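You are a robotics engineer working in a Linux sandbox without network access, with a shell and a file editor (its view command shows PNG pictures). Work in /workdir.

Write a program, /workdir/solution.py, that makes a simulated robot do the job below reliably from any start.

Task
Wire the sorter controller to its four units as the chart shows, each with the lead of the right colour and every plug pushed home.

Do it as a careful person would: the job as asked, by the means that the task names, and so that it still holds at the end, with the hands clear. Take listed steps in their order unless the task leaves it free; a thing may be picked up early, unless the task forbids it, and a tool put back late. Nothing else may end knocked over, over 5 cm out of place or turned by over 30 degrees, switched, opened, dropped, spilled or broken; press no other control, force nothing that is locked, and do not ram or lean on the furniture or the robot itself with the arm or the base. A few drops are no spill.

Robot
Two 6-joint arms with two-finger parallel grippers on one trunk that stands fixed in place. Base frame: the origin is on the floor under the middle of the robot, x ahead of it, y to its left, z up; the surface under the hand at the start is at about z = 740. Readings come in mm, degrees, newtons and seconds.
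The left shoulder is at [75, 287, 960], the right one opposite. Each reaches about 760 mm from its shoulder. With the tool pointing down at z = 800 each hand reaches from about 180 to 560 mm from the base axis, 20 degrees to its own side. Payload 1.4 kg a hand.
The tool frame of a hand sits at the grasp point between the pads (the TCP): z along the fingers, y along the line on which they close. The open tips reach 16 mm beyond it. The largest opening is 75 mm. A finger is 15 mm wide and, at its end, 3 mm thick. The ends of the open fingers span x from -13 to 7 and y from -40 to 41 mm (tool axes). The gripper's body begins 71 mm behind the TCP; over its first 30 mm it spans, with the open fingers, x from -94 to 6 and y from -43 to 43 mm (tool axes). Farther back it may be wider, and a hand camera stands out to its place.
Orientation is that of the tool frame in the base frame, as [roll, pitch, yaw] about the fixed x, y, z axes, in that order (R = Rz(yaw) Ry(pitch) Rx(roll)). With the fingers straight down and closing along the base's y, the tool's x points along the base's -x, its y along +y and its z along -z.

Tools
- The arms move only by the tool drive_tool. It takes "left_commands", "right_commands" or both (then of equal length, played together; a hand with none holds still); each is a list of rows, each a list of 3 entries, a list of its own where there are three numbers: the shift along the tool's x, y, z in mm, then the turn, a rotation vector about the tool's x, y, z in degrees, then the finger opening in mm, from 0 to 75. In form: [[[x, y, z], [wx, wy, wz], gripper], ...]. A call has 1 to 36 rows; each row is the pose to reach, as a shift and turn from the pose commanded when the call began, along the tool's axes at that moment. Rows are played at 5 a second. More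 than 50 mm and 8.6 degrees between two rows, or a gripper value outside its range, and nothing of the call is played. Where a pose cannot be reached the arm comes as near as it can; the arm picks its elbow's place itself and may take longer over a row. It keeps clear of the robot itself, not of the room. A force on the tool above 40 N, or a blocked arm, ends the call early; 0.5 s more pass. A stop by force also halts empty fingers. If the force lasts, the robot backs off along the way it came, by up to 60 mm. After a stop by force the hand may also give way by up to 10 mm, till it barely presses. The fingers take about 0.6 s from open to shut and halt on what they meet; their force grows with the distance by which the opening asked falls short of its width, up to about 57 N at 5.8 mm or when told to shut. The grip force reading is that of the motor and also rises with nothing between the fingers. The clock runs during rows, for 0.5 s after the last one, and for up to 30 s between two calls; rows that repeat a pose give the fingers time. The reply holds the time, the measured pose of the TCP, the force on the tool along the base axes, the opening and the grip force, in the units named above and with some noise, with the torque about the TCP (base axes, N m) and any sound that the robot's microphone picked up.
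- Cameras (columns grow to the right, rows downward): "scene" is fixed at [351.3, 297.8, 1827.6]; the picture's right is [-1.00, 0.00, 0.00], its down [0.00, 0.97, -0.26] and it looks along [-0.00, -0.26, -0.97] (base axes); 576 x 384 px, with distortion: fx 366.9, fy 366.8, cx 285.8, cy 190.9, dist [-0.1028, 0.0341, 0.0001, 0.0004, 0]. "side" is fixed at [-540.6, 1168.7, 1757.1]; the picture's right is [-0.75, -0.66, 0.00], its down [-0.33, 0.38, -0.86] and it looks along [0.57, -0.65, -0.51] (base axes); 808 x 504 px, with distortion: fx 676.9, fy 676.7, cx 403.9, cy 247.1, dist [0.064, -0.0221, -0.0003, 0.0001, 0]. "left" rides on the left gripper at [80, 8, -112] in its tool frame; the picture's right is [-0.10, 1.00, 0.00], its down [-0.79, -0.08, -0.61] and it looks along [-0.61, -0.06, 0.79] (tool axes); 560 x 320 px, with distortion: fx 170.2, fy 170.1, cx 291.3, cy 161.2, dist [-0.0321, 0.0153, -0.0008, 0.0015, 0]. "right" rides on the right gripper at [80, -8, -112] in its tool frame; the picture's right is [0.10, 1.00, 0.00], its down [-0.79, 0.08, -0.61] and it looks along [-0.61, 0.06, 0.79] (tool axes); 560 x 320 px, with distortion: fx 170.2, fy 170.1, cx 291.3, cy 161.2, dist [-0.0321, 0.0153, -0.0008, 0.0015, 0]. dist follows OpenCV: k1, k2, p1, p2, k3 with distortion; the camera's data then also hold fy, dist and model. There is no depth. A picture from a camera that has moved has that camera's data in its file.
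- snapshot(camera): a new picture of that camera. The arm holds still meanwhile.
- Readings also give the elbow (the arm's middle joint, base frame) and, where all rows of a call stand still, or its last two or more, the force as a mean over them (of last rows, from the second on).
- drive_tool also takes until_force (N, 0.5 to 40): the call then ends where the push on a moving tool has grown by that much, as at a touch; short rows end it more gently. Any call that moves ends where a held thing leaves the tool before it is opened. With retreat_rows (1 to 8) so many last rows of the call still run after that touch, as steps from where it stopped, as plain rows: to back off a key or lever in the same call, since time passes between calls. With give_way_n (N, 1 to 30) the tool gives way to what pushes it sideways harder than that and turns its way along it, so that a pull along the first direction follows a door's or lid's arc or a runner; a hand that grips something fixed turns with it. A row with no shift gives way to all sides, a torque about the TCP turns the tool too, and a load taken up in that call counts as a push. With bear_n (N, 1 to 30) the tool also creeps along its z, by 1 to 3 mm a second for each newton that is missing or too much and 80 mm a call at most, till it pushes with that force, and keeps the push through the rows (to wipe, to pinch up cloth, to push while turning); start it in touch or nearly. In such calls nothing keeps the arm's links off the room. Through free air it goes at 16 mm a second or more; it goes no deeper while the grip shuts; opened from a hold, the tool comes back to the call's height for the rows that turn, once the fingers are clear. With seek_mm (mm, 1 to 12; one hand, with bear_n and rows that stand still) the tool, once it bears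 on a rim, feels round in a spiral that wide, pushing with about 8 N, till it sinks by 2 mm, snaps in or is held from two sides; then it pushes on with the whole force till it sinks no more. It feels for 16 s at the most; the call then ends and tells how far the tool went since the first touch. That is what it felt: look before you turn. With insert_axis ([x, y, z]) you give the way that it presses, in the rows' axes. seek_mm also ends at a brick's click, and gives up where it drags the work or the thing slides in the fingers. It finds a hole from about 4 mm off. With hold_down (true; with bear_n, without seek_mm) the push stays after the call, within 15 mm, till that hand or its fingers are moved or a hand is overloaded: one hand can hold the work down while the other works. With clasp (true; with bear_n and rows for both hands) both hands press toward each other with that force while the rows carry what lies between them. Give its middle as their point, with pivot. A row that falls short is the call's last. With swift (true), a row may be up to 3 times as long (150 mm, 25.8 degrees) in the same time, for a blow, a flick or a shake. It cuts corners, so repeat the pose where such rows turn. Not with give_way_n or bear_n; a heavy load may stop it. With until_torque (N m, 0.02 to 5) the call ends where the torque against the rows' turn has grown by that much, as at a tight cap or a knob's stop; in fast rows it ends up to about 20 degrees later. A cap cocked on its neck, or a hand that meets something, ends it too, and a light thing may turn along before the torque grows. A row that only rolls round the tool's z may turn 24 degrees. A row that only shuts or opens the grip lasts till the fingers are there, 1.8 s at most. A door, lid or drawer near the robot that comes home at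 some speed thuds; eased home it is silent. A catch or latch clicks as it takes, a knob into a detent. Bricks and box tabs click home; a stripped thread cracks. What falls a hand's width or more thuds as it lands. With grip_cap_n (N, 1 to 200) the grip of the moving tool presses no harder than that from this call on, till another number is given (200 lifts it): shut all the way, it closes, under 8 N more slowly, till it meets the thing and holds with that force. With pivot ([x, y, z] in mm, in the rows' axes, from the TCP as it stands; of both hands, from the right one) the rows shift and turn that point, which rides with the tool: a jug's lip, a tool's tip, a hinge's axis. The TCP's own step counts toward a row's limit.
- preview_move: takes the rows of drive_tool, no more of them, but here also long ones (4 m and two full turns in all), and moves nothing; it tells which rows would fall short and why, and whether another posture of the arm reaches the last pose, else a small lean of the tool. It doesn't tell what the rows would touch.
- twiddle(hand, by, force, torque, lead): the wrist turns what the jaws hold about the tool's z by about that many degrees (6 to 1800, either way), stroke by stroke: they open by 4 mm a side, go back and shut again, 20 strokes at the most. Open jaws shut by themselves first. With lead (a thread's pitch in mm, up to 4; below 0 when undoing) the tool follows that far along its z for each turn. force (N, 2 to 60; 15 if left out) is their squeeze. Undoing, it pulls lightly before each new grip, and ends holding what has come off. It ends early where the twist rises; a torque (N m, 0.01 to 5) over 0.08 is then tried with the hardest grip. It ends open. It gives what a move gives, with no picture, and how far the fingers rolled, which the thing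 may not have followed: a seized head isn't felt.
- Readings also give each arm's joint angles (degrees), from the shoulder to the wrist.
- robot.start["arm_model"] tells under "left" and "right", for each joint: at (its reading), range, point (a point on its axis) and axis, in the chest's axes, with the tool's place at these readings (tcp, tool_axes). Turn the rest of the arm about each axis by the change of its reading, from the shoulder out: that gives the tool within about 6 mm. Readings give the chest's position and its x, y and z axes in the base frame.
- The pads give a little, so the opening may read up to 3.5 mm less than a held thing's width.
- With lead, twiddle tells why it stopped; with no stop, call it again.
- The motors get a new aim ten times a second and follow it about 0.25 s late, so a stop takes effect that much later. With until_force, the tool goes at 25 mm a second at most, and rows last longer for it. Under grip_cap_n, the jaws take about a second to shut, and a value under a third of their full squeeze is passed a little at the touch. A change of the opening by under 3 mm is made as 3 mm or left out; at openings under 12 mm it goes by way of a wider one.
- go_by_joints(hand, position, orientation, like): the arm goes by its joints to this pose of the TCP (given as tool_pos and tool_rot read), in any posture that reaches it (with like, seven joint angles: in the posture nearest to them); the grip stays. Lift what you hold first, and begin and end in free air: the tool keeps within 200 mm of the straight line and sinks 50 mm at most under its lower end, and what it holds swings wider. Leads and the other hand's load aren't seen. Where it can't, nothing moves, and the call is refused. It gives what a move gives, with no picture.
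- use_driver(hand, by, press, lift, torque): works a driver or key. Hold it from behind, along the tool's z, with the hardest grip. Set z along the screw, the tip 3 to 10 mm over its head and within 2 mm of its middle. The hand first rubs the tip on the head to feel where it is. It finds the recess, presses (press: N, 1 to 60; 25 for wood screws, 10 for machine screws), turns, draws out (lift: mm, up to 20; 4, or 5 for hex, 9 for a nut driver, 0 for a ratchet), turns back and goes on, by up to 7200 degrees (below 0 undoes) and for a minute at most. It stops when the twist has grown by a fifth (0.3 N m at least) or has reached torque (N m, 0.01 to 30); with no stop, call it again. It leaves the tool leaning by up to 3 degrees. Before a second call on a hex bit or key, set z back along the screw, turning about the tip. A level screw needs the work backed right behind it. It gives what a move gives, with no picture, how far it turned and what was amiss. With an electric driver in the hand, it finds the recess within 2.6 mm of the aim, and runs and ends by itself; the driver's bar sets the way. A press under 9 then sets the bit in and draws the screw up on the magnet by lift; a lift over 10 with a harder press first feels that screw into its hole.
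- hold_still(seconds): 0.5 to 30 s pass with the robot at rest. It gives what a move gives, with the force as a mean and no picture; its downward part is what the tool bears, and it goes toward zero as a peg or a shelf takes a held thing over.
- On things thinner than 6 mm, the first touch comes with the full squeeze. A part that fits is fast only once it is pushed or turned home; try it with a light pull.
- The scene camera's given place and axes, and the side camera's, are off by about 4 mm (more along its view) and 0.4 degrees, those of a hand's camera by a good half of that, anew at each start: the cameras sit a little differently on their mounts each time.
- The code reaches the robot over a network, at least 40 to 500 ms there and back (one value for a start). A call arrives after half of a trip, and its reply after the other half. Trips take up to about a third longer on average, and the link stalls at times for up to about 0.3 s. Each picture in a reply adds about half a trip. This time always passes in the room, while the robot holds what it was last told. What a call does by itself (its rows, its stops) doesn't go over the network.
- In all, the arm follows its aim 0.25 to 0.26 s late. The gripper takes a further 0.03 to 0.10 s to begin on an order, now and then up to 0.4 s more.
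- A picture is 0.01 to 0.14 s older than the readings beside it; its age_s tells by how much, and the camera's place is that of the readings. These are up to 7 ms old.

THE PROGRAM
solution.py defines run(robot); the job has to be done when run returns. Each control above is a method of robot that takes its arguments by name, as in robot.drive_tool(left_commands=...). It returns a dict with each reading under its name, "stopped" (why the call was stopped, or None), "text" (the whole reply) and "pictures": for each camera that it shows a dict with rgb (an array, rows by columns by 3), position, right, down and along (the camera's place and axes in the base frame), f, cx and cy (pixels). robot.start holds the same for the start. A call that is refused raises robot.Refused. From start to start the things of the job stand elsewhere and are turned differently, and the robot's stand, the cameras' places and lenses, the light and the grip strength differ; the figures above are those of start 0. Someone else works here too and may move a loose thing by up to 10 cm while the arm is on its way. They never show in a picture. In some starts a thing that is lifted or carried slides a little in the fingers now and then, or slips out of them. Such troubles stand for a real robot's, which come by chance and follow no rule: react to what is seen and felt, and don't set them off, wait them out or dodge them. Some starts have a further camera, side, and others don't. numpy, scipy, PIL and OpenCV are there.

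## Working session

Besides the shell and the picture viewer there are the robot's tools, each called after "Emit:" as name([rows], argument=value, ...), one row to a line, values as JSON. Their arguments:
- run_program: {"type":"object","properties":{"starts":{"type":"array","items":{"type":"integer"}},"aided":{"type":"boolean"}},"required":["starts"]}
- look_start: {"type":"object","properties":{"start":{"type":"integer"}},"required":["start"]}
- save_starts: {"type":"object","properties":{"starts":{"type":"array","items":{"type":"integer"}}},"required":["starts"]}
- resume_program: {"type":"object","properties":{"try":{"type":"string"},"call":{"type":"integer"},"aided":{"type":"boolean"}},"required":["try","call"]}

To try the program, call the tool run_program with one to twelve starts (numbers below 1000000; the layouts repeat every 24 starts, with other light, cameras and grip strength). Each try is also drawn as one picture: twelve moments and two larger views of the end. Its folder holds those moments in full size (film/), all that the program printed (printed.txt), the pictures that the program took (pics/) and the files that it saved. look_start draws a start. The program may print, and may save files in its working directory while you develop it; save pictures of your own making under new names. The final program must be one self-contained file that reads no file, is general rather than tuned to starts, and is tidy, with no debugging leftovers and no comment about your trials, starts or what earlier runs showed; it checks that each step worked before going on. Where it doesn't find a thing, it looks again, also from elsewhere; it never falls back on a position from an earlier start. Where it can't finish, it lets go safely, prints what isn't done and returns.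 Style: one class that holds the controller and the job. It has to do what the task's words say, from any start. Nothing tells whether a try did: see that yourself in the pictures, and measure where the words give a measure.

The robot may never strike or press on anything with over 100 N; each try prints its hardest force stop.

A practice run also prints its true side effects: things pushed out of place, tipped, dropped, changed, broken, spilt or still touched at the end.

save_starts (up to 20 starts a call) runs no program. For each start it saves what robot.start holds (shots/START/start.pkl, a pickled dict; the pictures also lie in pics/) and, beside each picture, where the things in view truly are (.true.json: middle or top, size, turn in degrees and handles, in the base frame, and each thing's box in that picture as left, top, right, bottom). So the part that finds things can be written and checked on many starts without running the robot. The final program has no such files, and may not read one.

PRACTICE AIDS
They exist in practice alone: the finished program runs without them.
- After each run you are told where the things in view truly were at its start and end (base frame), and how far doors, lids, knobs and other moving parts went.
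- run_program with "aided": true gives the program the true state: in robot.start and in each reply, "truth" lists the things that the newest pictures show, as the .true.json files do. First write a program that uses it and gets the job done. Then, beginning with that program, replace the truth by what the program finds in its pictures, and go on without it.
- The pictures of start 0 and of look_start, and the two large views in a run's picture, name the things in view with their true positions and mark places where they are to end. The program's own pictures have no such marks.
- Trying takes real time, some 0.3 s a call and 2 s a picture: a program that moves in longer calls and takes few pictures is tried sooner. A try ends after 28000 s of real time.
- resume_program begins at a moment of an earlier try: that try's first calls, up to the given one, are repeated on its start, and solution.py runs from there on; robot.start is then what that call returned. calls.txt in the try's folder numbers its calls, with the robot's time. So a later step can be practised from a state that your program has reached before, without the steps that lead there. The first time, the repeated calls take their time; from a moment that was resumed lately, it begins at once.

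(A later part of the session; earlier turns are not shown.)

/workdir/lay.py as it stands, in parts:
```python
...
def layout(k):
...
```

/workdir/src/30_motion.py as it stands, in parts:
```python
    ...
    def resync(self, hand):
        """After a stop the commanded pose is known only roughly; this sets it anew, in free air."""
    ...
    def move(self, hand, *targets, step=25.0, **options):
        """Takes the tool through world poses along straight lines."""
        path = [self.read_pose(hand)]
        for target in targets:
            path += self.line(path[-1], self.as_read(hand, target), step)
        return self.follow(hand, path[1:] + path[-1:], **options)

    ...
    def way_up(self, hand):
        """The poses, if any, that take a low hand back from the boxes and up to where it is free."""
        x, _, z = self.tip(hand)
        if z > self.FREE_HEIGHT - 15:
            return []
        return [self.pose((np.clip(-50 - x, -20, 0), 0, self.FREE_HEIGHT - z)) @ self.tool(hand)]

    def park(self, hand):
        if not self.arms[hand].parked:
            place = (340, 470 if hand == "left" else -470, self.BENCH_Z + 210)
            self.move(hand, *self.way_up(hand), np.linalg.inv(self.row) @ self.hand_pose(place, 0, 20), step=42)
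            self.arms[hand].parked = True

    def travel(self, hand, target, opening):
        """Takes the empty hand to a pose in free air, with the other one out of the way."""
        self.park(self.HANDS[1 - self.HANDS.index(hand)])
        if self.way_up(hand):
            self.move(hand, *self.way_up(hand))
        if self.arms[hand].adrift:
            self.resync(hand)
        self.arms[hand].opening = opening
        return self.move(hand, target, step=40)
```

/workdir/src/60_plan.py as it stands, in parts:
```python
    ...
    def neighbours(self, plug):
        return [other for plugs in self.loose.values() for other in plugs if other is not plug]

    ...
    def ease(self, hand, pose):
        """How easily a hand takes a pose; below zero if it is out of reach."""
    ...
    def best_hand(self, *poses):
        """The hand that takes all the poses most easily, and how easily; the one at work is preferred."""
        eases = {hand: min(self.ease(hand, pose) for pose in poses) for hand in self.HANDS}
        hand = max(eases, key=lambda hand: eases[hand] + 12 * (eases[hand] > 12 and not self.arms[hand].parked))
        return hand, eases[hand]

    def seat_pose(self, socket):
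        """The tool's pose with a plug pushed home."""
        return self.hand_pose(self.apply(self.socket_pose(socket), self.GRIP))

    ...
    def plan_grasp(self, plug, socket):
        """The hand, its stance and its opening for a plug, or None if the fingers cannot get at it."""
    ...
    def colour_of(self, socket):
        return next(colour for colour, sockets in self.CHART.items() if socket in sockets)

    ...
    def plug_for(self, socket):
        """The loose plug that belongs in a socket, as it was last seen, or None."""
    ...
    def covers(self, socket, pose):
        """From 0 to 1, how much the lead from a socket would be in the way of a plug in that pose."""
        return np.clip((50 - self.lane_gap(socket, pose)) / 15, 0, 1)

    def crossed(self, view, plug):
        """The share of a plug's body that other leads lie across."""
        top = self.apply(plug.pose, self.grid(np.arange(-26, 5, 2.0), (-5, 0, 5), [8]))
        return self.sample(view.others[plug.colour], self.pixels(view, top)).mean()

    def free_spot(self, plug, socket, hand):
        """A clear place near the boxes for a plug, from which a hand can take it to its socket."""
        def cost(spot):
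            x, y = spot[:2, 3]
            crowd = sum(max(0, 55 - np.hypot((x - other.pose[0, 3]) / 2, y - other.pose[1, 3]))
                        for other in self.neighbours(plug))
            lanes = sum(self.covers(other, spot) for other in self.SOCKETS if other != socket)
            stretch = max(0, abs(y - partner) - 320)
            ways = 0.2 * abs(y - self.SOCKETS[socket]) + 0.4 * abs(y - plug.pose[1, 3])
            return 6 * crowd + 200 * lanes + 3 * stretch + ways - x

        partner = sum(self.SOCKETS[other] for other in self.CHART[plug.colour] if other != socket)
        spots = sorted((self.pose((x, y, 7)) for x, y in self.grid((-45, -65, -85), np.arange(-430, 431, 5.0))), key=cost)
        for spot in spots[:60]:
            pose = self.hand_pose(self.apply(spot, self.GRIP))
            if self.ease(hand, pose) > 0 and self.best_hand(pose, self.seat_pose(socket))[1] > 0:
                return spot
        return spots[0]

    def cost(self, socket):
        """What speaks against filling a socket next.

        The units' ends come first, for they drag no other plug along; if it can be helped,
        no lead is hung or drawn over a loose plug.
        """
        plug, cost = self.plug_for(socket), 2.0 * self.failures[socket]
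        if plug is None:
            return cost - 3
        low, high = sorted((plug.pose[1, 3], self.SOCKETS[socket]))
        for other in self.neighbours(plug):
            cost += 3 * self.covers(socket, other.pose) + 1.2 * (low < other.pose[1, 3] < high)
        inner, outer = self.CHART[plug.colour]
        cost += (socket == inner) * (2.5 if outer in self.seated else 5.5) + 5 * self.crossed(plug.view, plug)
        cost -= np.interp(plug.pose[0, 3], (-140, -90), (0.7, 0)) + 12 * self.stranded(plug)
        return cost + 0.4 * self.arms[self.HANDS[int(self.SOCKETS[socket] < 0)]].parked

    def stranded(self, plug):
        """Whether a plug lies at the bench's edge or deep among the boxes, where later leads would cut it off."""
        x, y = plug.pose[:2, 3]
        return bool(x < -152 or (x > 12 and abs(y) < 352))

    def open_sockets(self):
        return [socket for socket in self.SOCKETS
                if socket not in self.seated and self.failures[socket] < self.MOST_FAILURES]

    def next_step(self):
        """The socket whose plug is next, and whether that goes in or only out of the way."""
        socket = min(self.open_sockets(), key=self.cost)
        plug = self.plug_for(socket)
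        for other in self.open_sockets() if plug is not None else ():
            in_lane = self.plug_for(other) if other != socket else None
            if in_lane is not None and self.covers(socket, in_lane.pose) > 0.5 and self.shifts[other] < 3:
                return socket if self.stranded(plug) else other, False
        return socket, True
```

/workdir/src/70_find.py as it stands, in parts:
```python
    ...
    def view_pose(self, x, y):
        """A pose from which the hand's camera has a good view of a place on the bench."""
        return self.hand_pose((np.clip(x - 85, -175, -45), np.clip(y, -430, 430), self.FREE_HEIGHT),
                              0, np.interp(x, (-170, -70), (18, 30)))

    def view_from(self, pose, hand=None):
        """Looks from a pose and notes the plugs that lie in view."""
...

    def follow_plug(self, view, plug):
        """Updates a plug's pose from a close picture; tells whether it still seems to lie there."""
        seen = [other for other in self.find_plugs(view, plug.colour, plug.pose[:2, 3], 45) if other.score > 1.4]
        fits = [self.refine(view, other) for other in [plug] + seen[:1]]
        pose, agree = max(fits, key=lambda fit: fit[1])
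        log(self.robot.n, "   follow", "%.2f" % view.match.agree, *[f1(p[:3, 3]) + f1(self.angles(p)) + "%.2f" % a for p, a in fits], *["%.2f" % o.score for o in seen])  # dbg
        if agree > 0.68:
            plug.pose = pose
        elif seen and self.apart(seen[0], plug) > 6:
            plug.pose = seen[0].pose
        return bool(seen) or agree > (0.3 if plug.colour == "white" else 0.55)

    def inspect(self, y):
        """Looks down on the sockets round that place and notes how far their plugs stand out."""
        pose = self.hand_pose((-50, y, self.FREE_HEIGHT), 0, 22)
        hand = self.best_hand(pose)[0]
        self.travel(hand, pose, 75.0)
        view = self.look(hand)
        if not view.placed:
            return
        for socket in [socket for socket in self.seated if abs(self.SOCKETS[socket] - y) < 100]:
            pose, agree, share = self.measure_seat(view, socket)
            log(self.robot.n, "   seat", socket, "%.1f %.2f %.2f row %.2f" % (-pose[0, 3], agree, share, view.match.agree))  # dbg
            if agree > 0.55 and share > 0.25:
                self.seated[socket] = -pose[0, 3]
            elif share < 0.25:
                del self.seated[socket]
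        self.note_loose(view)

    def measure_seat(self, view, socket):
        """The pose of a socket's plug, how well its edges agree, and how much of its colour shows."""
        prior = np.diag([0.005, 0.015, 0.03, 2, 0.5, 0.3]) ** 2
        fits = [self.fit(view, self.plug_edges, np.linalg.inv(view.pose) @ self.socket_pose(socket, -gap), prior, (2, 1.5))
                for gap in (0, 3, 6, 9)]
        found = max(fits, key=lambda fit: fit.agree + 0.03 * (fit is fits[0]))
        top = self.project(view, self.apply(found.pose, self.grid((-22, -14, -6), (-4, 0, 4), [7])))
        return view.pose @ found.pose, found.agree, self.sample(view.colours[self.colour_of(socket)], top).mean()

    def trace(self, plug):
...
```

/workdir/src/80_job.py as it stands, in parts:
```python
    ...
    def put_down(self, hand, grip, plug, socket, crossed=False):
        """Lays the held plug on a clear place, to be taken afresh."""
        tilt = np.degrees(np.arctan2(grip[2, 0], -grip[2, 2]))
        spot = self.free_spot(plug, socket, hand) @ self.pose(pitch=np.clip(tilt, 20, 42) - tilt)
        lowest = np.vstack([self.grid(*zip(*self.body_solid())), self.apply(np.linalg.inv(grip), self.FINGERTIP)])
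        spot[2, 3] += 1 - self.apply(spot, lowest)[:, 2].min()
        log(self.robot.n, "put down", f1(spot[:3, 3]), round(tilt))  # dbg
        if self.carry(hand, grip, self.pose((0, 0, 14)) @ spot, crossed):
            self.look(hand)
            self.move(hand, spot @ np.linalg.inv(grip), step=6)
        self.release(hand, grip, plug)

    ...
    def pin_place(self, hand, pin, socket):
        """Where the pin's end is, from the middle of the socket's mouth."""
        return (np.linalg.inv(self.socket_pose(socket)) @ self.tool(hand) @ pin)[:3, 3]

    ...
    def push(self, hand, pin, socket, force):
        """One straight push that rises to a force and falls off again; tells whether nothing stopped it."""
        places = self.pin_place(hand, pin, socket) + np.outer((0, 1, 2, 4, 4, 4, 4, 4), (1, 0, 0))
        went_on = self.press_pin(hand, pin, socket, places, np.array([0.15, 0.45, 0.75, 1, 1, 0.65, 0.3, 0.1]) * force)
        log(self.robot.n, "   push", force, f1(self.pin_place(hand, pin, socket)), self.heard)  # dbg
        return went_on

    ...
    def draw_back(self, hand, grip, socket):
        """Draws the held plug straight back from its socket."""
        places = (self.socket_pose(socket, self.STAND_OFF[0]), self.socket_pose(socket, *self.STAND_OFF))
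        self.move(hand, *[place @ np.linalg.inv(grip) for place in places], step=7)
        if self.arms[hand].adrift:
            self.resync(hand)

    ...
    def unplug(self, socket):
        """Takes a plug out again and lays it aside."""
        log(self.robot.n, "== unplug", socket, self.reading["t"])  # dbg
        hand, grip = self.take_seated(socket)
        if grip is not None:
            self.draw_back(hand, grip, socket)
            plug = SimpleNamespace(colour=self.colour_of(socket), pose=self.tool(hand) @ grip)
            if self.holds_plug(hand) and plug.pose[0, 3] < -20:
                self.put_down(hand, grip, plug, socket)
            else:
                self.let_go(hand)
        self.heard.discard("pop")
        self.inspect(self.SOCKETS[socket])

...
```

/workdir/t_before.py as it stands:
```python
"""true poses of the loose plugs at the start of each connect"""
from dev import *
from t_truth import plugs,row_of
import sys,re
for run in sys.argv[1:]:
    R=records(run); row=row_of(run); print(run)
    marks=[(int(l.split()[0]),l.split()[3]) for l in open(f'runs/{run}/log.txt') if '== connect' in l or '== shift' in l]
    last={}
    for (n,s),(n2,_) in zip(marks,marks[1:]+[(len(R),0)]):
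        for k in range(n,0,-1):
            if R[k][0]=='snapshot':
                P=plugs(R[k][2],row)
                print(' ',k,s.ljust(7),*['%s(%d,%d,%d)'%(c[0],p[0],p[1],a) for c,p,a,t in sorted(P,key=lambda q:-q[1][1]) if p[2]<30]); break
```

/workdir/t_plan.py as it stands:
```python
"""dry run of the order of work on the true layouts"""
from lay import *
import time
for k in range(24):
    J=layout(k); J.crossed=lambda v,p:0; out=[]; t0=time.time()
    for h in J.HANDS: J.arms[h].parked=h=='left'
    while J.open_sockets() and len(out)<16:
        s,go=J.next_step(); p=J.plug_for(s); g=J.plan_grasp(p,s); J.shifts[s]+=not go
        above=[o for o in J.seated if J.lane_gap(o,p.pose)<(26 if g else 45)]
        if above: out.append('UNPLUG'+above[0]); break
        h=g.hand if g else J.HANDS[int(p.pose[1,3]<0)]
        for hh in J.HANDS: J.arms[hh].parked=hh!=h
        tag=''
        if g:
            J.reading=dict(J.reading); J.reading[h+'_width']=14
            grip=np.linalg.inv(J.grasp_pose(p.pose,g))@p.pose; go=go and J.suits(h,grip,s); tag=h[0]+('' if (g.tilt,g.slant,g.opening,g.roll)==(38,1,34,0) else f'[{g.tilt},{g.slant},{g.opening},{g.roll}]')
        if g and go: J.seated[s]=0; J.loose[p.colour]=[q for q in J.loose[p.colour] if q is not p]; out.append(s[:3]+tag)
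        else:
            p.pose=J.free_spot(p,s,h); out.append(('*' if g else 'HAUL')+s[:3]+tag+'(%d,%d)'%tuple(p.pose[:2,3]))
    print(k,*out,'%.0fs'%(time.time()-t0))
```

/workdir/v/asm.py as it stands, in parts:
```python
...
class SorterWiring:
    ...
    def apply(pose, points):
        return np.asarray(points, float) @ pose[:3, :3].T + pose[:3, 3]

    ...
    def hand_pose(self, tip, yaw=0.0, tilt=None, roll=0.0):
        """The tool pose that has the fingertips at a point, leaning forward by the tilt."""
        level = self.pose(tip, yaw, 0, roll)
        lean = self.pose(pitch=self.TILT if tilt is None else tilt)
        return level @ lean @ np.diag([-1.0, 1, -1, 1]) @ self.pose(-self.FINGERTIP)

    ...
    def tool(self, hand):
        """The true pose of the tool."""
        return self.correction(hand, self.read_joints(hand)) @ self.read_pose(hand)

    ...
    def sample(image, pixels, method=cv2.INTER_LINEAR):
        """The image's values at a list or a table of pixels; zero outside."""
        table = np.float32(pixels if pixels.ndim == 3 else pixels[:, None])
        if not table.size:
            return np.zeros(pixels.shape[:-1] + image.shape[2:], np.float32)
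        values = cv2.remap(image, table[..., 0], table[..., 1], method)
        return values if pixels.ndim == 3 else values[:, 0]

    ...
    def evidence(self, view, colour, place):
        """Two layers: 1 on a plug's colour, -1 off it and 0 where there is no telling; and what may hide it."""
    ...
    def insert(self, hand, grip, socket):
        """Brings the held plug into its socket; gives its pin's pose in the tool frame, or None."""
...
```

View /workdir/v/lays.png

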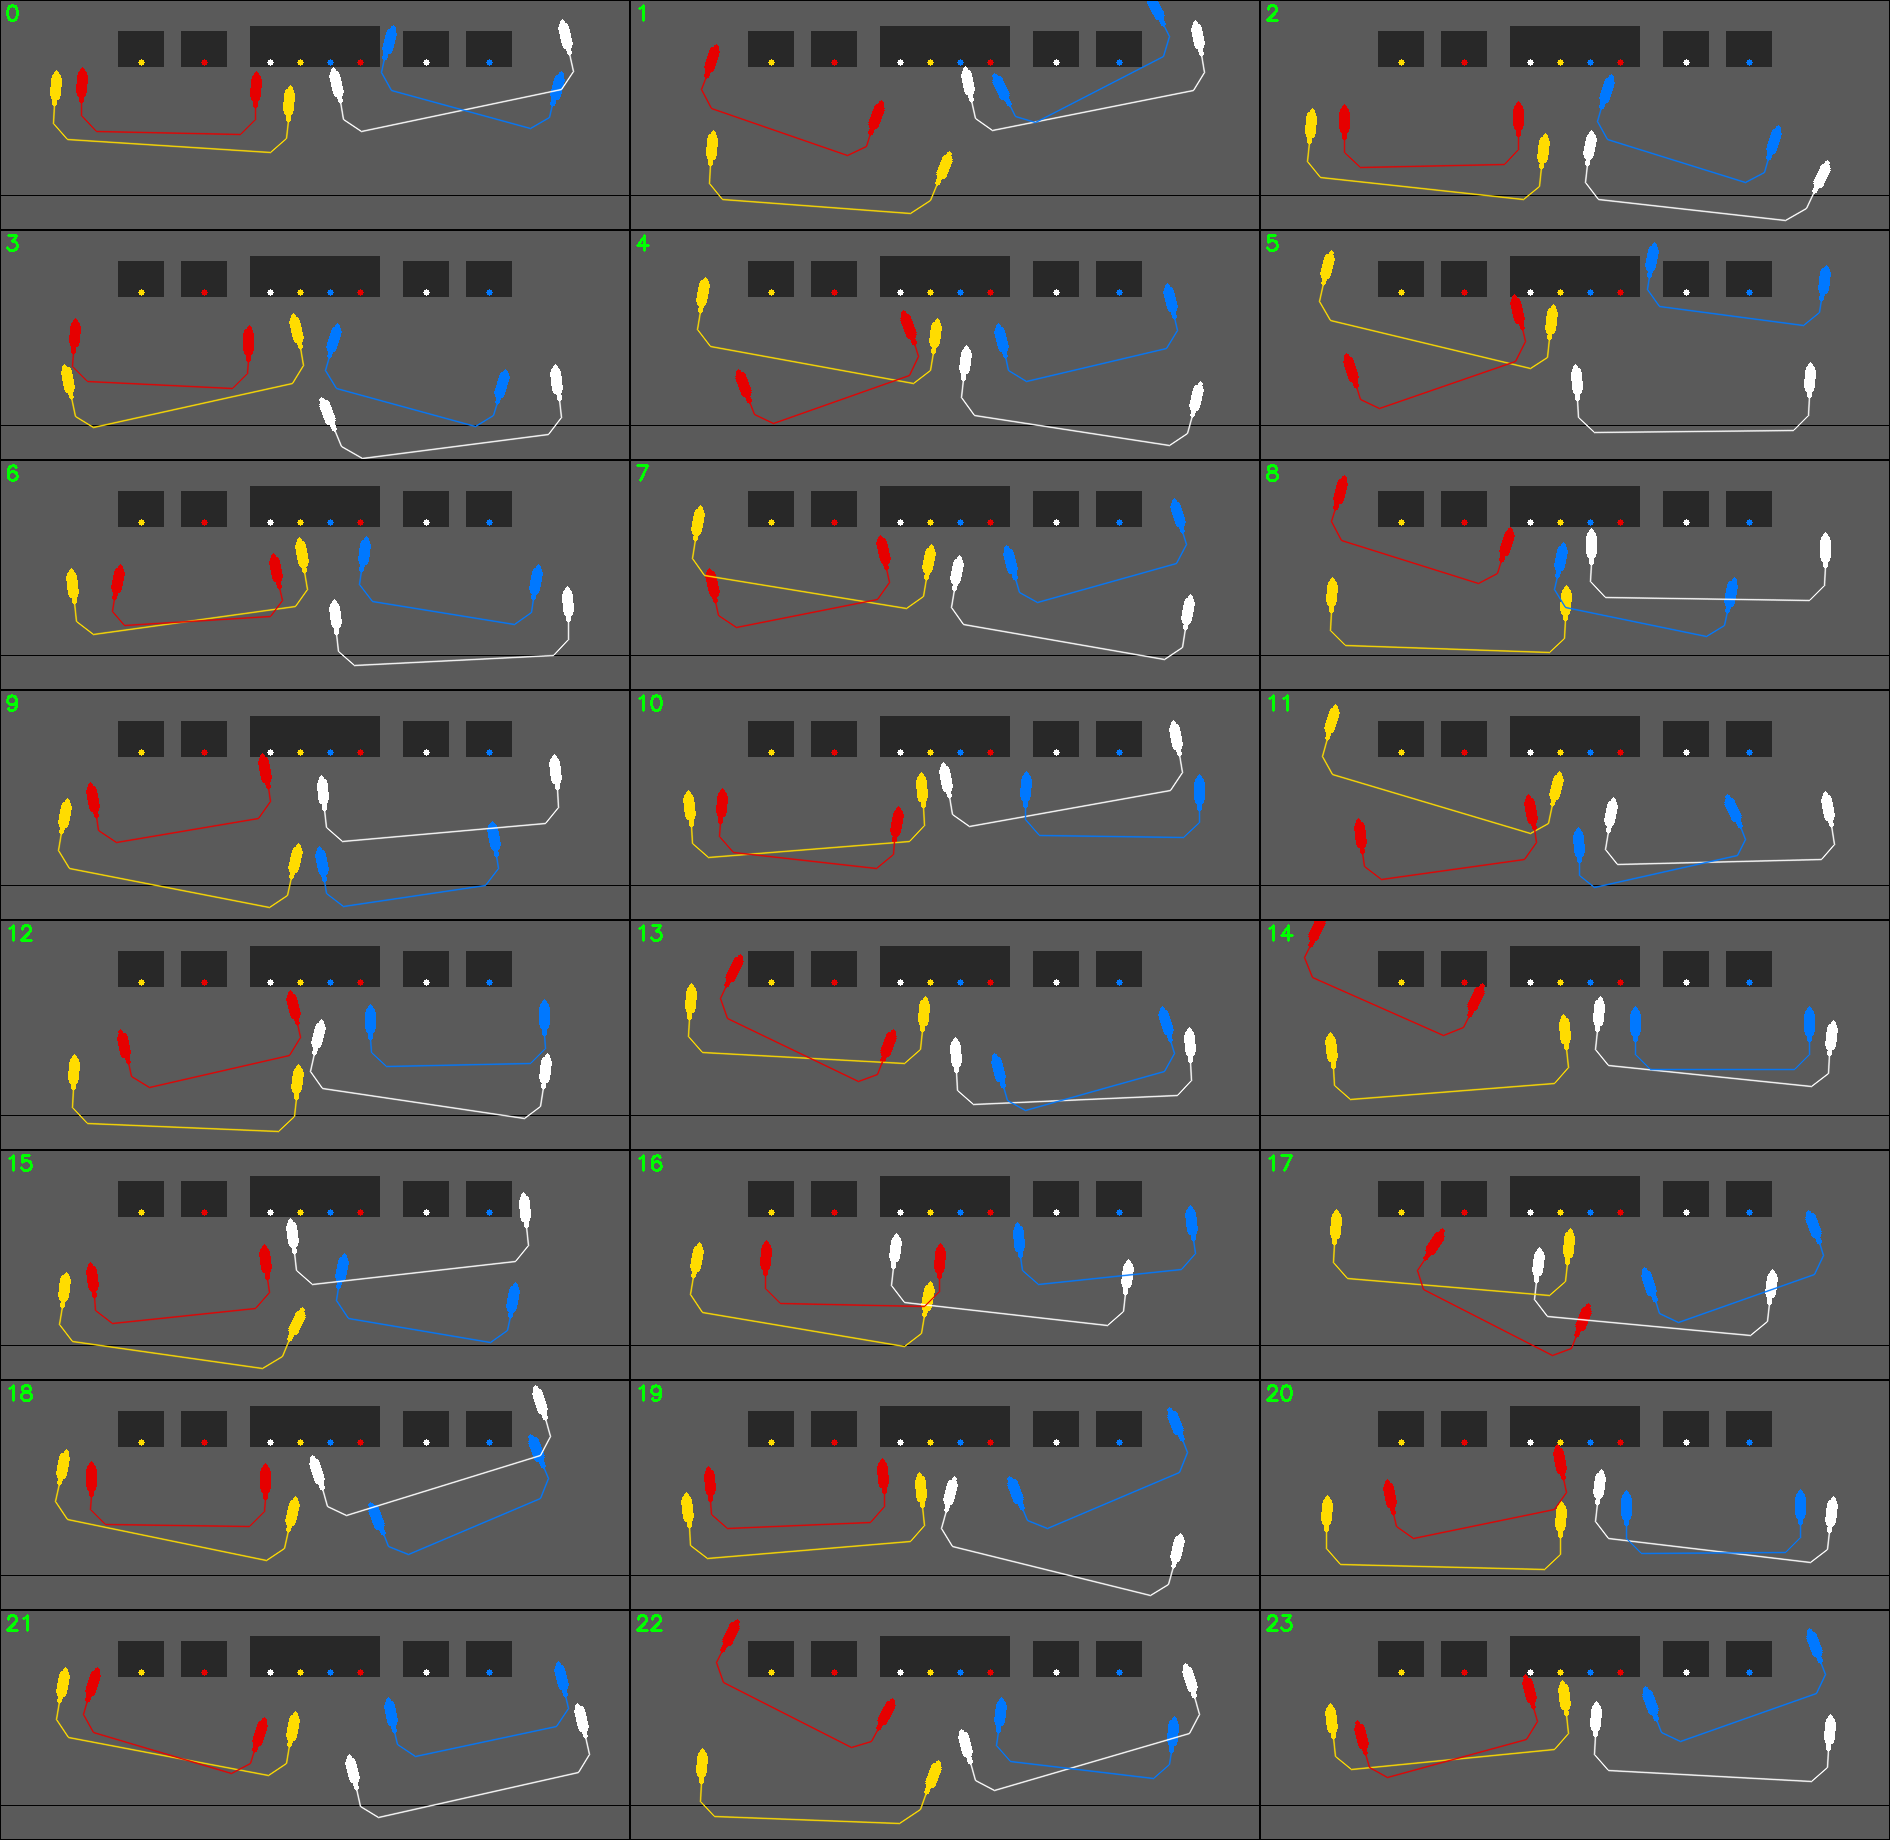

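```bash
cd /workdir && python3 sm.py '016*' | cut -c1-260 | head -120; python3 t_before.py 016_start5
```

```text
016_start12 13COUNTER ok, 
 37 BELT: r w14.9 f f p22! 
 62 GATES: l w14.9 f f p22! 
 86 SENSOR: l w15.1 f f f p22! 
 115 shift A: l w15.1 put[-45,105 133A ok, 
 157 shift D: r[38,1,26,2,0] w14.9 put[-45,-105 
 178 B: l[38,0,34,0,0] w14.9 f f p22! 202C ok, 228DX ok, 
END 422.0 [] Counter() Counter({'A': 1, 'D': 1, 'COUNTER': 0, 'BELT': 0, 'GATES': 0, 'SENSOR': 0, 'B': 0, 'C': 0})
016_start20 
 13 COUNTER: r w14.8 f p22 p26 STOP(stopped in row 9 (right hand) p30 seatCOUNTER,2.2,0.78,1.00 
 39 BELT: r w15.0 f p22! seatCOUNTER,2.2,0.88,1.00 63GATES ok, 
 86 SENSOR: l w15.1 f f p22 f f p22 p26! 
 114 A: l[38,1,30,2,0] w15.2 f f p22 f f p22 f f p22! 149C ok, 176D[31,0,30,2,-12] ok, 
 205 B: r w14.8 f p22 p26! seatCOUNTER,1.9,0.82,1.00 
 236 push again COUNTER: w14.8 p24! 
END 441.1 [] Counter({'COUNTER': 2}) Counter({'COUNTER': 0, 'BELT': 0, 'GATES': 0, 'SENSOR': 0, 'A': 0, 'C': 0, 'D': 0, 'B': 0})
016_start3 
 13 shift A: r[12,0,34,0,0] w15.1 put[-45,-125 
 29 COUNTER: r[31,0,34,0,0] w15.0 f f p22 STOP(stopped in row 9 (right hand) p26! 55BELT[38,0,34,0,0] ok, 79GATES ok, 
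 102 SENSOR: l[38,0,34,0,0] w15.1 f f p22! 
 132 shift D: haul left 25 pinch3.6 145B[38,1,30,0,0] ok, 
 212 shift A: l 229C ok, 
 257 shift A: no haul [0.3 
 260 D: l[31,0,34,0,-12] w15.0 put[-45,135 280D ok, 
 306 A: 
 306 unplug D: w15.0 HEARD(pop) put[-45,-135 seatD,-3.2,0.12,0.00 322D[38,1,30,0,0] ok, 
 345 A: 
 345 unplug C: w14.8 seatC,2.4,0.84,1.00 seatC,2.0,0.66,1.00 
 363 push again C: w15.1 p24 p30 
END 801.0 ['A'] Counter({'A': 7, 'C': 2, 'D': 1}) Counter({'A': 4, 'D': 2, 'COUNTER': 0, 'BELT': 0, 'GATES': 0, 'SENSOR': 0, 'B': 0, 'C': 0})
016_start5 
 13 C: no haul [0.5 
 15 C: no haul [0.5 
 17 C: no haul [0.6 
 19 C: no haul [0.5 21BELT ok, 45COUNTER ok, 
 69 C: haul right 7 pinch3.1 81GATES ok, 104SENSOR ok, 
 132 shift D: haul left 15 pinch3.5 
 144 A: l w15.2 f f f p22! 170D[38,1,30,2,0]X ok, 193B ok, 216C ok, 
END 487.7 [] Counter({'C': 5}) Counter({'C': 5, 'D': 2, 'BELT': 0, 'COUNTER': 0, 'GATES': 0, 'SENSOR': 0, 'A': 0, 'B': 0})
016_start7 
 13 COUNTER: r w14.8 f p22 STOP(stopped in row 10 (right han) p26! 38BELT[31,0,34,0,0] ok, 62GATES ok, 
 89 SENSOR: l w15.1 pitch5 f p22 STOP(stopped in row 9 (left hand)) p26 seatSENSOR,1.5,0.53,1.00 
 116 push again SENSOR: w15.1 p24! 
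 132 shift A: l[38,1,34,0,12] w15.1 put[-45,-125 STOP(stopped in row 7 (left hand)) 
 153 A: l[38,1,30,0,0] w15.1 pitch-5 f f p22 f p22! seatA,0.4,0.51,1.00 
 179 shift D: haul left 9 pinch3.2 
 191 B: haul right 3 pinch3.6 HEARD(pop) STOP(out of reach) STOP(out of reach) seatCOUNTER,2.2,0.27,0.69 seatSENSOR,-0.1,0.54,1.00 
 216 D: rX 
 224 C: 
 224 unplug BELT: w15.1 HEARD(pop) put[-45,-215 seatBELT,6.6,0.06,0.00 
 240 shift C: r w14.8 put[-45,-135 
 256 BELT: r w14.8 f p22! seatCOUNTER,2.3,0.26,0.71 
 279 C: r w15.1 f f p22! 305D ok, 
 328 B: 
 328 unplug D: w14.8 HEARD(pop) put[-45,-125 seatD,7.7,0.16,0.00 
 344 B: 
 344 unplug C: w15.1 seatC,1.7,0.81,1.00 
 357 B: 
 357 unplug C: w14.8 seatC,3.7,0.95,1.00 
 368 push again C: w15.1 p24 p30 
 383 shift B: 
 383 unplug C: w14.8 seatC,2.3,0.87,1.00 
 396 shift B: 
 396 unplug C: w15.1 seatC,2.9,0.86,1.00 
 407 push again C: w15.1 p24 p30 
 422 D: haul left 12 pinch3.2 
 439 D: 
 439 unplug C: w14.8 seatC,2.0,0.88,1.00 
 452 D: 
 452 unplug C: w14.8 seatC,5.2,0.61,1.00 
 463 push again C: w14.8 p24 p30 
 478 D: 
 478 unplug C: w14.8 
 491 B: 
 491 unplug C: w14.8 seatC,2.8,0.88,1.00 
 504 D: 
 504 unplug C: w15.1 HEARD(pop) seatC,2.7,0.31,0.22 
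 519 D: haul left 17 pinch3.2 
 534 B: no haul [0.6 seatGATES,3.0,0.76,1.00 seatSENSOR,0.1,0.59,1.00 seatCOUNTER,2.4,0.27,0.69 
 541 push again GATES: w14.8 p24 STOP(stopped in row 9 (left hand)) p30 seatSENSOR,0.2,0.57,1.00 seatCOUNTER,2.3,0.22,0.70 
END 1086.3 ['B', 'C', 'D'] Counter({'D': 7, 'C': 7, 'B': 7, 'SENSOR': 2, 'GATES': 2}) Counter({'D': 4, 'B': 4, 'A': 1, 'C': 1, 'COUNTER': 0, 'BELT': 0, 'GATES': 0, 'SENSOR': 0})
016_start9 
 14 shift B: l[12,0,34,0,0] w15.0 put[-45,135 
 30 shift C: l[12,0,34,0,0] w15.0 put[-45,-125 STOP(out of reach) STOP(out of reach) 
 47 COUNTER: r w15.2 f f p22 f p22 p26! 
 74 BELT: r w15.0 STOP(out of reach) STOP(out of reach) STOP(out of reach) STOP(out of reach) f STOP(out of reach) STOP(out of reach) STOP(out of reach) STOP(out of reach) f STOP(out of reach) put[-45,-185 STOP(out of reach) STOP(out of reach) STOP(out of reac
 183 shift A: l w15.0 put[-45,-125 
 201 shift D: haul left 14 pinch2.6 
 214 shift B: rX w15.2 put[-45,135 236C ok, 
 375 D: r w14.7 f f f p22! 
 401 B: haul right 5 pinch3.1 415B ok, 
END 888.8 ['A'] Counter({'A': 9, 'BELT': 1, 'B': 1}) Counter({'B': 3, 'D': 2, 'C': 1, 'A': 1, 'COUNTER': 0, 'BELT': 0, 'GATES': 0, 'SENSOR': 0})
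016_start5
  13 C       y(63,408,-13) r(-108,378,18) r(-11,98,14) y(-27,37,-7) w(-128,-2,3) b(76,-130,-9) w(-124,-391,-2) b(38,-417,-8)
  15 C       y(63,408,-13) r(-108,378,18) r(-11,98,14) y(-27,37,-7) w(-128,-2,3) b(76,-130,-9) w(-124,-391,-2) b(38,-417,-8)
  17 C       y(63,408,-13) r(-108,378,18) r(-11,98,14) y(-27,37,-7) w(-128,-2,3) b(76,-130,-9) w(-124,-391,-2) b(38,-417,-8)
  19 C       y(63,408,-13) r(-108,378,18) r(-11,98,14) y(-27,37,-7) w(-128,-2,3) b(76,-130,-9) w(-124,-391,-2) b(38,-417,-8)
  21 BELT    y(63,408,-13) r(-108,378,18) r(-11,98,14) y(-27,37,-7) w(-128,-2,3) b(76,-130,-9) w(-124,-391,-2) b(38,-417,-8)
  45 COUNTER y(63,408,-13) r(-108,378,18) r(-11,98,14) y(-27,37,-7) w(-162,-15,-40) b(76,-130,-9) b(38,-417,-8)
  69 C       y(63,408,-13) r(-108,378,18) r(-11,98,14) y(-27,37,-7) w(-162,-15,-40) b(42,-135,-32)
  81 GATES   y(63,408,-13) r(-108,378,18) r(-11,98,14) y(-27,37,-7) b(-69,-6,6) w(-162,-15,-40)
  104 SENSOR  y(63,408,-11) r(-10,102,83) y(-22,10,-21) b(-69,-6,6) w(-162,-15,-40)
  132 D       r(-12,80,92) y(-13,0,13) w(-162,-15,-40) b(-69,-21,-5)
  144 A       r(-58,31,54) y(-14,5,20) w(-162,-15,-40) b(-67,-24,-6)
  170 D       r(-58,31,54) y(-14,5,20) b(-67,-24,-6)
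  193 B       y(-25,3,30) b(-90,-52,-15)
  216 C       b(-90,-51,-15)
```

```bash
cd /workdir && cp -r src src_016 && python3 - <<'EOF'
import re
def sub(f,a,b):
    s=open(f).read(); assert s.count(a)==1,(f,a,s.count(a)); open(f,'w').write(s.replace(a,b))
# 1 order
sub('src/60_plan.py','''        The units' ends come first, for they drag no other plug along; if it can be helped,
        no lead is hung or drawn over a loose plug.
        """
        plug, cost = self.plug_for(socket), 2.0 * self.failures[socket]
        if plug is None:
            return cost - 3
''','''        The controller's ends come first, for they lie close together and the other ends would
        shove them into each other; if it can be helped, no lead is hung or drawn over a loose plug.
        """
        plug, cost = self.plug_for(socket), 2.0 * self.failures[socket]
        if plug is None:
            return cost - 3
        inner, outer = self.CHART[plug.colour]
        if socket == outer:
            cost += 3 * (inner not in self.seated) + 4 * any(ends[0] not in self.seated for ends in self.CHART.values())
''')
sub('src/60_plan.py','''        inner, outer = self.CHART[plug.colour]
        cost += (socket == inner) * (2.5 if outer in self.seated else 5.5) + 5 * self.crossed(plug.view, plug)
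        cost -= np.interp(plug.pose[0, 3], (-140, -90), (0.7, 0)) + 12 * self.stranded(plug)
''','''        cost += 5 * self.crossed(plug.view, plug)
        cost -= np.interp(plug.pose[0, 3], (-140, -90), (0.7, 0)) + 12 * self.stranded(plug)
''')
sub('src/60_plan.py','return bool(x < -152 or (x > 12 and abs(y) < 352))','return bool(x < -152 or x > (12 if abs(y) < 352 else 70))')
sub('src/60_plan.py','''        plug = self.plug_for(socket)
        for other in self.open_sockets() if plug is not None else ():
''','''        plug, inner = self.plug_for(socket), self.CHART[self.colour_of(socket)][0]
        if plug is None:
            return socket, True
        if socket != inner and inner in self.open_sockets() and self.stranded(plug) and self.shifts[socket] < 3:
            return socket, False
        for other in self.open_sockets():
''')
# 3 reach
sub('src/60_plan.py','''    def free_spot(self, plug, socket, hand):
        """A clear place near the boxes for a plug, from which a hand can take it to its socket."""
''','''    def free_spot(self, plug, socket, hand, tilt):
        """A clear place for a plug that the hand reaches at that tilt, and from which it can go to its socket."""
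''')
sub('src/60_plan.py','''        partner = sum(self.SOCKETS[other] for other in self.CHART[plug.colour] if other != socket)
''','''        ends = [other.pose[1, 3] for other in self.neighbours(plug) if other.colour == plug.colour]
        partner = (ends + [self.SOCKETS[other] for other in self.CHART[plug.colour] if other != socket])[0]
''')
sub('src/60_plan.py','''            pose = self.hand_pose(self.apply(spot, self.GRIP))
            if self.ease(hand, pose) > 0 and self.best_hand(pose, self.seat_pose(socket))[1] > 0:
                return spot
''','''            tip = self.apply(spot, self.GRIP)
            reached = all(self.ease(hand, self.hand_pose(tip + (0, 0, up), 0, tilt)) > 0 for up in (0, self.CARRY_HEIGHT))
            if reached and self.best_hand(self.hand_pose(tip), self.seat_pose(socket))[1] > 0:
                return spot
''')
sub('src/60_plan.py','for spot in spots[:60]:','for spot in spots[:120]:')
sub('src/80_job.py','''        spot = self.free_spot(plug, socket, hand) @ self.pose(pitch=np.clip(tilt, 20, 42) - tilt)
''','''        low_tilt = np.clip(tilt, 20, 42)
        spot = self.free_spot(plug, socket, hand, low_tilt) @ self.pose(pitch=low_tilt - tilt)
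''')
sub('src/30_motion.py','''        return [self.pose((np.clip(-50 - x, -20, 0), 0, self.FREE_HEIGHT - z)) @ self.tool(hand)]
''','''        poses = [self.pose((np.clip(-50 - x, -20, 0) - back, 0, self.FREE_HEIGHT - z)) @ self.tool(hand)
                 for back in range(0, 81, 20)]
        return [max(poses, key=lambda pose: min(self.ease(hand, pose), -6))]
''')
sub('src/30_motion.py','''        if not self.arms[hand].parked:
            place = (340, 470 if hand == "left" else -470, self.BENCH_Z + 210)
            self.move(hand, *self.way_up(hand), np.linalg.inv(self.row) @ self.hand_pose(place, 0, 20), step=42)
            self.arms[hand].parked = True
''','''        """Takes a hand to its own side, high and clear of the work."""
        arm, place = self.arms[hand], (340, 470 if hand == "left" else -470, self.BENCH_Z + 210)
        for _ in range(3):
            if not arm.parked:
                arm.parked = self.rise_and_move(hand, np.linalg.inv(self.row) @ self.hand_pose(place, 0, 20))

    def rise_and_move(self, hand, target):
        """Takes the empty hand up and then to a pose in free air; tells whether it got there."""
        if self.arms[hand].adrift:
            if self.way_up(hand):
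                self.move(hand, *self.way_up(hand))
            self.resync(hand)
        return self.move(hand, *self.way_up(hand), target, step=40)
''')
sub('src/30_motion.py','''        if self.way_up(hand):
            self.move(hand, *self.way_up(hand))
        if self.arms[hand].adrift:
            self.resync(hand)
        self.arms[hand].opening = opening
        return self.move(hand, target, step=40)
''','''        if self.way_up(hand):
            self.move(hand, *self.way_up(hand))
        self.arms[hand].opening = opening
        return self.rise_and_move(hand, target)
''')
# 2 locate
s=open('src/70_find.py').read()
a=s.index('        plug = self.plug_for(socket)\n        expected'); b=s.index('    def follow_plug')
s=s[:a]+'''        plug = self.plug_for(socket)
        expected = plug.pose[:2, 3] if plug else (-40, np.clip(1.6 * self.SOCKETS[socket], -400, 400))
        places, visited = sorted(self.SEARCH, key=lambda place: np.hypot(*np.subtract(place, expected)))[:10], []
        while places and len(visited) < 16:
            if plug is not None and not self.among(plug.pose[:2, 3], visited):
                places = [plug.pose[:2, 3], plug.pose[:2, 3] + (85, 0)] + places
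            visited.append(places.pop(0))
            pose, grasp = self.view_pose(*visited[-1]), plug and self.plan_grasp(plug, socket)
            view = self.view_from(pose, grasp.hand if grasp and self.ease(grasp.hand, pose) > 0 else None)
            plug = self.plug_for(socket)
            if plug is not None and plug.view is view and self.among(plug.pose[:2, 3], visited):
                return plug
        return None

    @staticmethod
    def among(place, places):
        return any(np.hypot(*np.subtract(place, other)) < 60 for other in places)

'''+s[b:]
open('src/70_find.py','w').write(s)
# 5 absent test
sub('src/70_find.py','''            if agree > 0.55 and share > 0.25:
                self.seated[socket] = -pose[0, 3]
            elif share < 0.25:
                del self.seated[socket]
''','''            if share < -0.5 or (share < 0.3 and agree < 0.42):
                del self.seated[socket]
            elif agree > 0.55:
                self.seated[socket] = -pose[0, 3]
''')
sub('src/70_find.py','''        return view.pose @ found.pose, found.agree, self.sample(view.colours[self.colour_of(socket)], top).mean()
''','''        signs = self.evidence(view, self.colour_of(socket), (0, 0))[..., 0]
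        return view.pose @ found.pose, found.agree, self.sample(signs, top).mean()
''')
sub('src/70_find.py','and how much of its colour shows."""','and from -1 to 1 whether its colour shows."""')
# 4 unplug
sub('src/80_job.py','''        """One straight push that rises to a force and falls off again; tells whether nothing stopped it."""
        places = self.pin_place(hand, pin, socket) + np.outer((0, 1, 2, 4, 4, 4, 4, 4), (1, 0, 0))
''','''        """One straight push, or pull, that rises to a force and falls off again; tells whether nothing stopped it."""
        places = self.pin_place(hand, pin, socket) + np.outer((0, 1, 2, 4, 4, 4, 4, 4), (np.sign(force), 0, 0))
''')
sub('src/80_job.py','''        if grip is not None:
            self.draw_back(hand, grip, socket)
''','''        if grip is not None:
            pin = grip @ self.pose((self.PIN[self.colour_of(socket)], 0, 0))
            for force in (14, 21, 28):
                if not self.push(hand, pin, socket, -force) or self.pin_place(hand, pin, socket)[0] < -4:
                    break
            self.draw_back(hand, grip, socket)
''')
EOF
sed -i 's/p.pose=J.free_spot(p,s,h)/p.pose=J.free_spot(p,s,h,max(20,g.tilt) if g else 12)/' t_plan.py; python3 t_plan.py
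```

```text
0 HAULC(-45,-125) Br *Dr(-45,125) Ar Cr Dr COUr BELr GATl SENl 1s
1 Bl HAULCOU(-45,-345) Al Cl Dl GATl SENl COUr BELr 1s
2 *BELr[38,0,34,0](-45,-240) Br Cr Dr Ar COUr BELr GATl SENl 1s
3 *Al[3,0,34,0](-65,-125) Bl Cl Dl Al COUr[31,0,34,0] BELr[38,0,34,0] GATl SENl[38,0,34,0] 2s
4 *BELr[12,0,34,0](-45,-240) *Dr(-45,125) Br Ar Cr Dr GATl[31,0,34,0] SENl BELr COUr 2s
5 HAULC(-45,-130) Cr Bl Dl Al GATl BELr COUr SENl 1s
6 Cl *Dl(-45,125) Bl Al Dl GATl SENl COUr BELr 1s
7 Bl *Dl(-45,125) Al Cr Dr COUr BELr[31,0,34,0] GATl SENl 1s
8 *GATl(-45,355) *Cl(-45,-125) Bl[38,0,34,0] *Dl(-45,125) Al Cl Dl GATl SENl COUr BELr 2s
9 *Bl[12,0,34,0](-45,135) *Cl[12,0,34,0](-65,-125) Dl Al Bl Cr COUr[38,0,34,0] BELr GATl SENl 2s
10 Dr *Al(-45,-75) Bl UNPLUGD 1s
11 *SENl(-45,315) Bl[38,1,30,0] *Al(-45,-125) Cl[31,0,34,0] Dl Al SENl GATl[38,0,34,0] COUr BELr 2s
12 *Al(-85,-140) Cr Dr Bl Al GATl SENl COUr BELr 1s
13 *GATl[38,1,34,-12](-45,345) Bl Dl Al Cr[38,0,34,0] COUr BELr GATl SENl 1s
14 *GATl[38,1,34,12](-45,355) Bl Al Cr Dl GATl SENl COUr[38,1,30,0] BELr 1s
15 *Bl[3,0,34,0](-45,135) *BELr[38,1,30,12](-45,-240) Cr Dr Al Bl COUr[38,0,34,0] BELr GATl SENl[38,0,34,0] 2s
16 Dr Bl Al Cl GATl SENl BELr COUr 1s
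17 *Dl[12,0,34,0](-45,-75) Al Bl Dl Cl SENl GATl BELr COUr 2s
18 *BELr(-45,-240) Dr Ar Cr Br BELr COUr GATl SENl 1s
19 *BELr[38,0,34,0](-45,-240) *Al(-45,-25) Bl Dr Ar Cr BELr COUr GATl[38,1,30,0] SENl 1s
20 Al Cl Dr[38,1,26,0] Bl GATl SENl COUr BELr 1s
21 Br Cr Dr Ar COUr BELr GATl SENl 1s
22 Bl *GATl[38,1,34,-12](-45,350) *Dl(-45,125) Al Cr Dr COUr BELr GATl SENl 1s
23 Bl *Dl[38,1,26,0](-45,125) Al Cr Dl GATl SENl COUr BELr 1s
```

```bash
cd /workdir && python3 - <<'EOF'
def sub(f,a,b):
    s=open(f).read(); assert s.count(a)==1,(f,a,s.count(a)); open(f,'w').write(s.replace(a,b))
sub('src/60_plan.py','''            lanes = sum(self.covers(other, spot) for other in self.SOCKETS if other != socket)
            stretch = max(0, abs(y - partner) - 320)
''','''            lanes = sum(self.covers(other, spot) * (5 if other in self.seated else 1) for other in self.SOCKETS if other != socket)
            stretch = sum(max(0, abs(y - self.SOCKETS[other]) - 320) for other in self.CHART[plug.colour]
                          if other != socket and other in self.seated)
''')
sub('src/60_plan.py','''        ends = [other.pose[1, 3] for other in self.neighbours(plug) if other.colour == plug.colour]
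        partner = (ends + [self.SOCKETS[other] for other in self.CHART[plug.colour] if other != socket])[0]
''','')
EOF
python3 t_plan.py; python3 - <<'EOF'
import sys; sys.path.insert(0,'/workdir')
from lay import *
J=layout(10); J.crossed=lambda v,p:0
for c in J.loose: print(c,[p.pose[:2,3] for p in J.loose[c]])
print({s:round(float(J.cost(s)),1) for s in J.open_sockets()})
EOF
```

```text
0 HAULC(-45,-125) Br *Dr(-45,125) Ar Cr Dr COUr BELr GATl SENl 2s
1 Bl HAULCOU(-45,-345) Al Cl Dl GATl SENl COUr BELr 1s
2 *BELr[38,0,34,0](-45,-415) Br Cr Dr Ar COUr BELr GATl SENl 1s
3 *Al[3,0,34,0](-65,-125) Bl Cl Dl Al COUr[31,0,34,0] BELr[38,0,34,0] GATl SENl[38,0,34,0] 2s
4 *BELr[12,0,34,0](-45,-425) *Dr(-45,125) Br Ar Cr Dr GATl[31,0,34,0] SENl COUr BELr 2s
5 HAULC(-45,-130) Cr Bl Dl Al GATl BELr COUr SENl 1s
6 Cl *Dl(-45,-75) Bl Al Dl GATl SENl COUr BELr 1s
7 Bl *Dl(-45,125) Al Cr Dr COUr BELr[31,0,34,0] GATl SENl 1s
8 *GATl(-45,355) *Cl(-45,-125) Bl[38,0,34,0] *Dl(-45,125) Al Cl Dl GATl SENl COUr BELr 1s
9 *Bl[12,0,34,0](-45,135) *Cl[12,0,34,0](-65,-125) Dl Al Bl Cr COUr[38,0,34,0] BELr GATl SENl 2s
10 Dr *Al(-45,95) Bl Al Cr BELr COUr GATl SENl 1s
11 *SENl(-45,405) Bl[38,1,30,0] *Al(-45,-125) Cl[31,0,34,0] Dl Al GATl[38,0,34,0] SENl COUr BELr 2s
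12 *Al(-45,95) Cr Dr Bl Al GATl SENl COUr BELr 1s
13 *GATl[38,1,34,-12](-45,345) Bl Dl Al Cr[38,0,34,0] COUr BELr GATl SENl 1s
14 *GATl[38,1,34,12](-45,355) Bl Al Cr Dl GATl SENl COUr[38,1,30,0] BELr 1s
15 *Bl[3,0,34,0](-45,135) *BELr[38,1,30,12](-45,-375) Cr Dr Al Bl COUr[38,0,34,0] BELr GATl SENl[38,0,34,0] 2s
16 Dr Bl Al Cl GATl SENl BELr COUr 1s
17 *Dl[12,0,34,0](-45,-75) Al Bl Dl Cl SENl GATl BELr COUr 1s
18 *BELr(-45,-240) Dr Ar Cr Br BELr COUr GATl SENl 1s
19 *BELr[38,0,34,0](-45,-350) *Al(-45,235) Bl Cr Dr Al GATl[38,1,30,0] SENl BELr COUr 1s
20 Al Cl Dr[38,1,26,0] Bl GATl SENl COUr BELr 1s
21 Br Cr Dr Ar COUr BELr GATl SENl 1s
22 Bl *GATl[38,1,34,-12](-45,350) *Dl(-45,125) Al Cr Dr COUr BELr GATl SENl 1s
23 Bl *Dl[38,1,26,0](-45,125) Al Cr Dl GATl SENl COUr BELr 1s
white [array([-24.14,   0.96]), array([  45.86, -383.04])]
yellow [array([-71.53, 427.05]), array([-40.51,  38.79])]
blue [array([ -39.51, -135.86]), array([ -44.5 , -424.73])]
red [array([-67.02, 370.77]), array([-98.08,  78.3 ])]
{'SENSOR': 8.2, 'GATES': 7.0, 'A': 6.4, 'B': 3.0, 'C': 3.0, 'D': 2.3, 'BELT': 7.0, 'COUNTER': 8.2}
```

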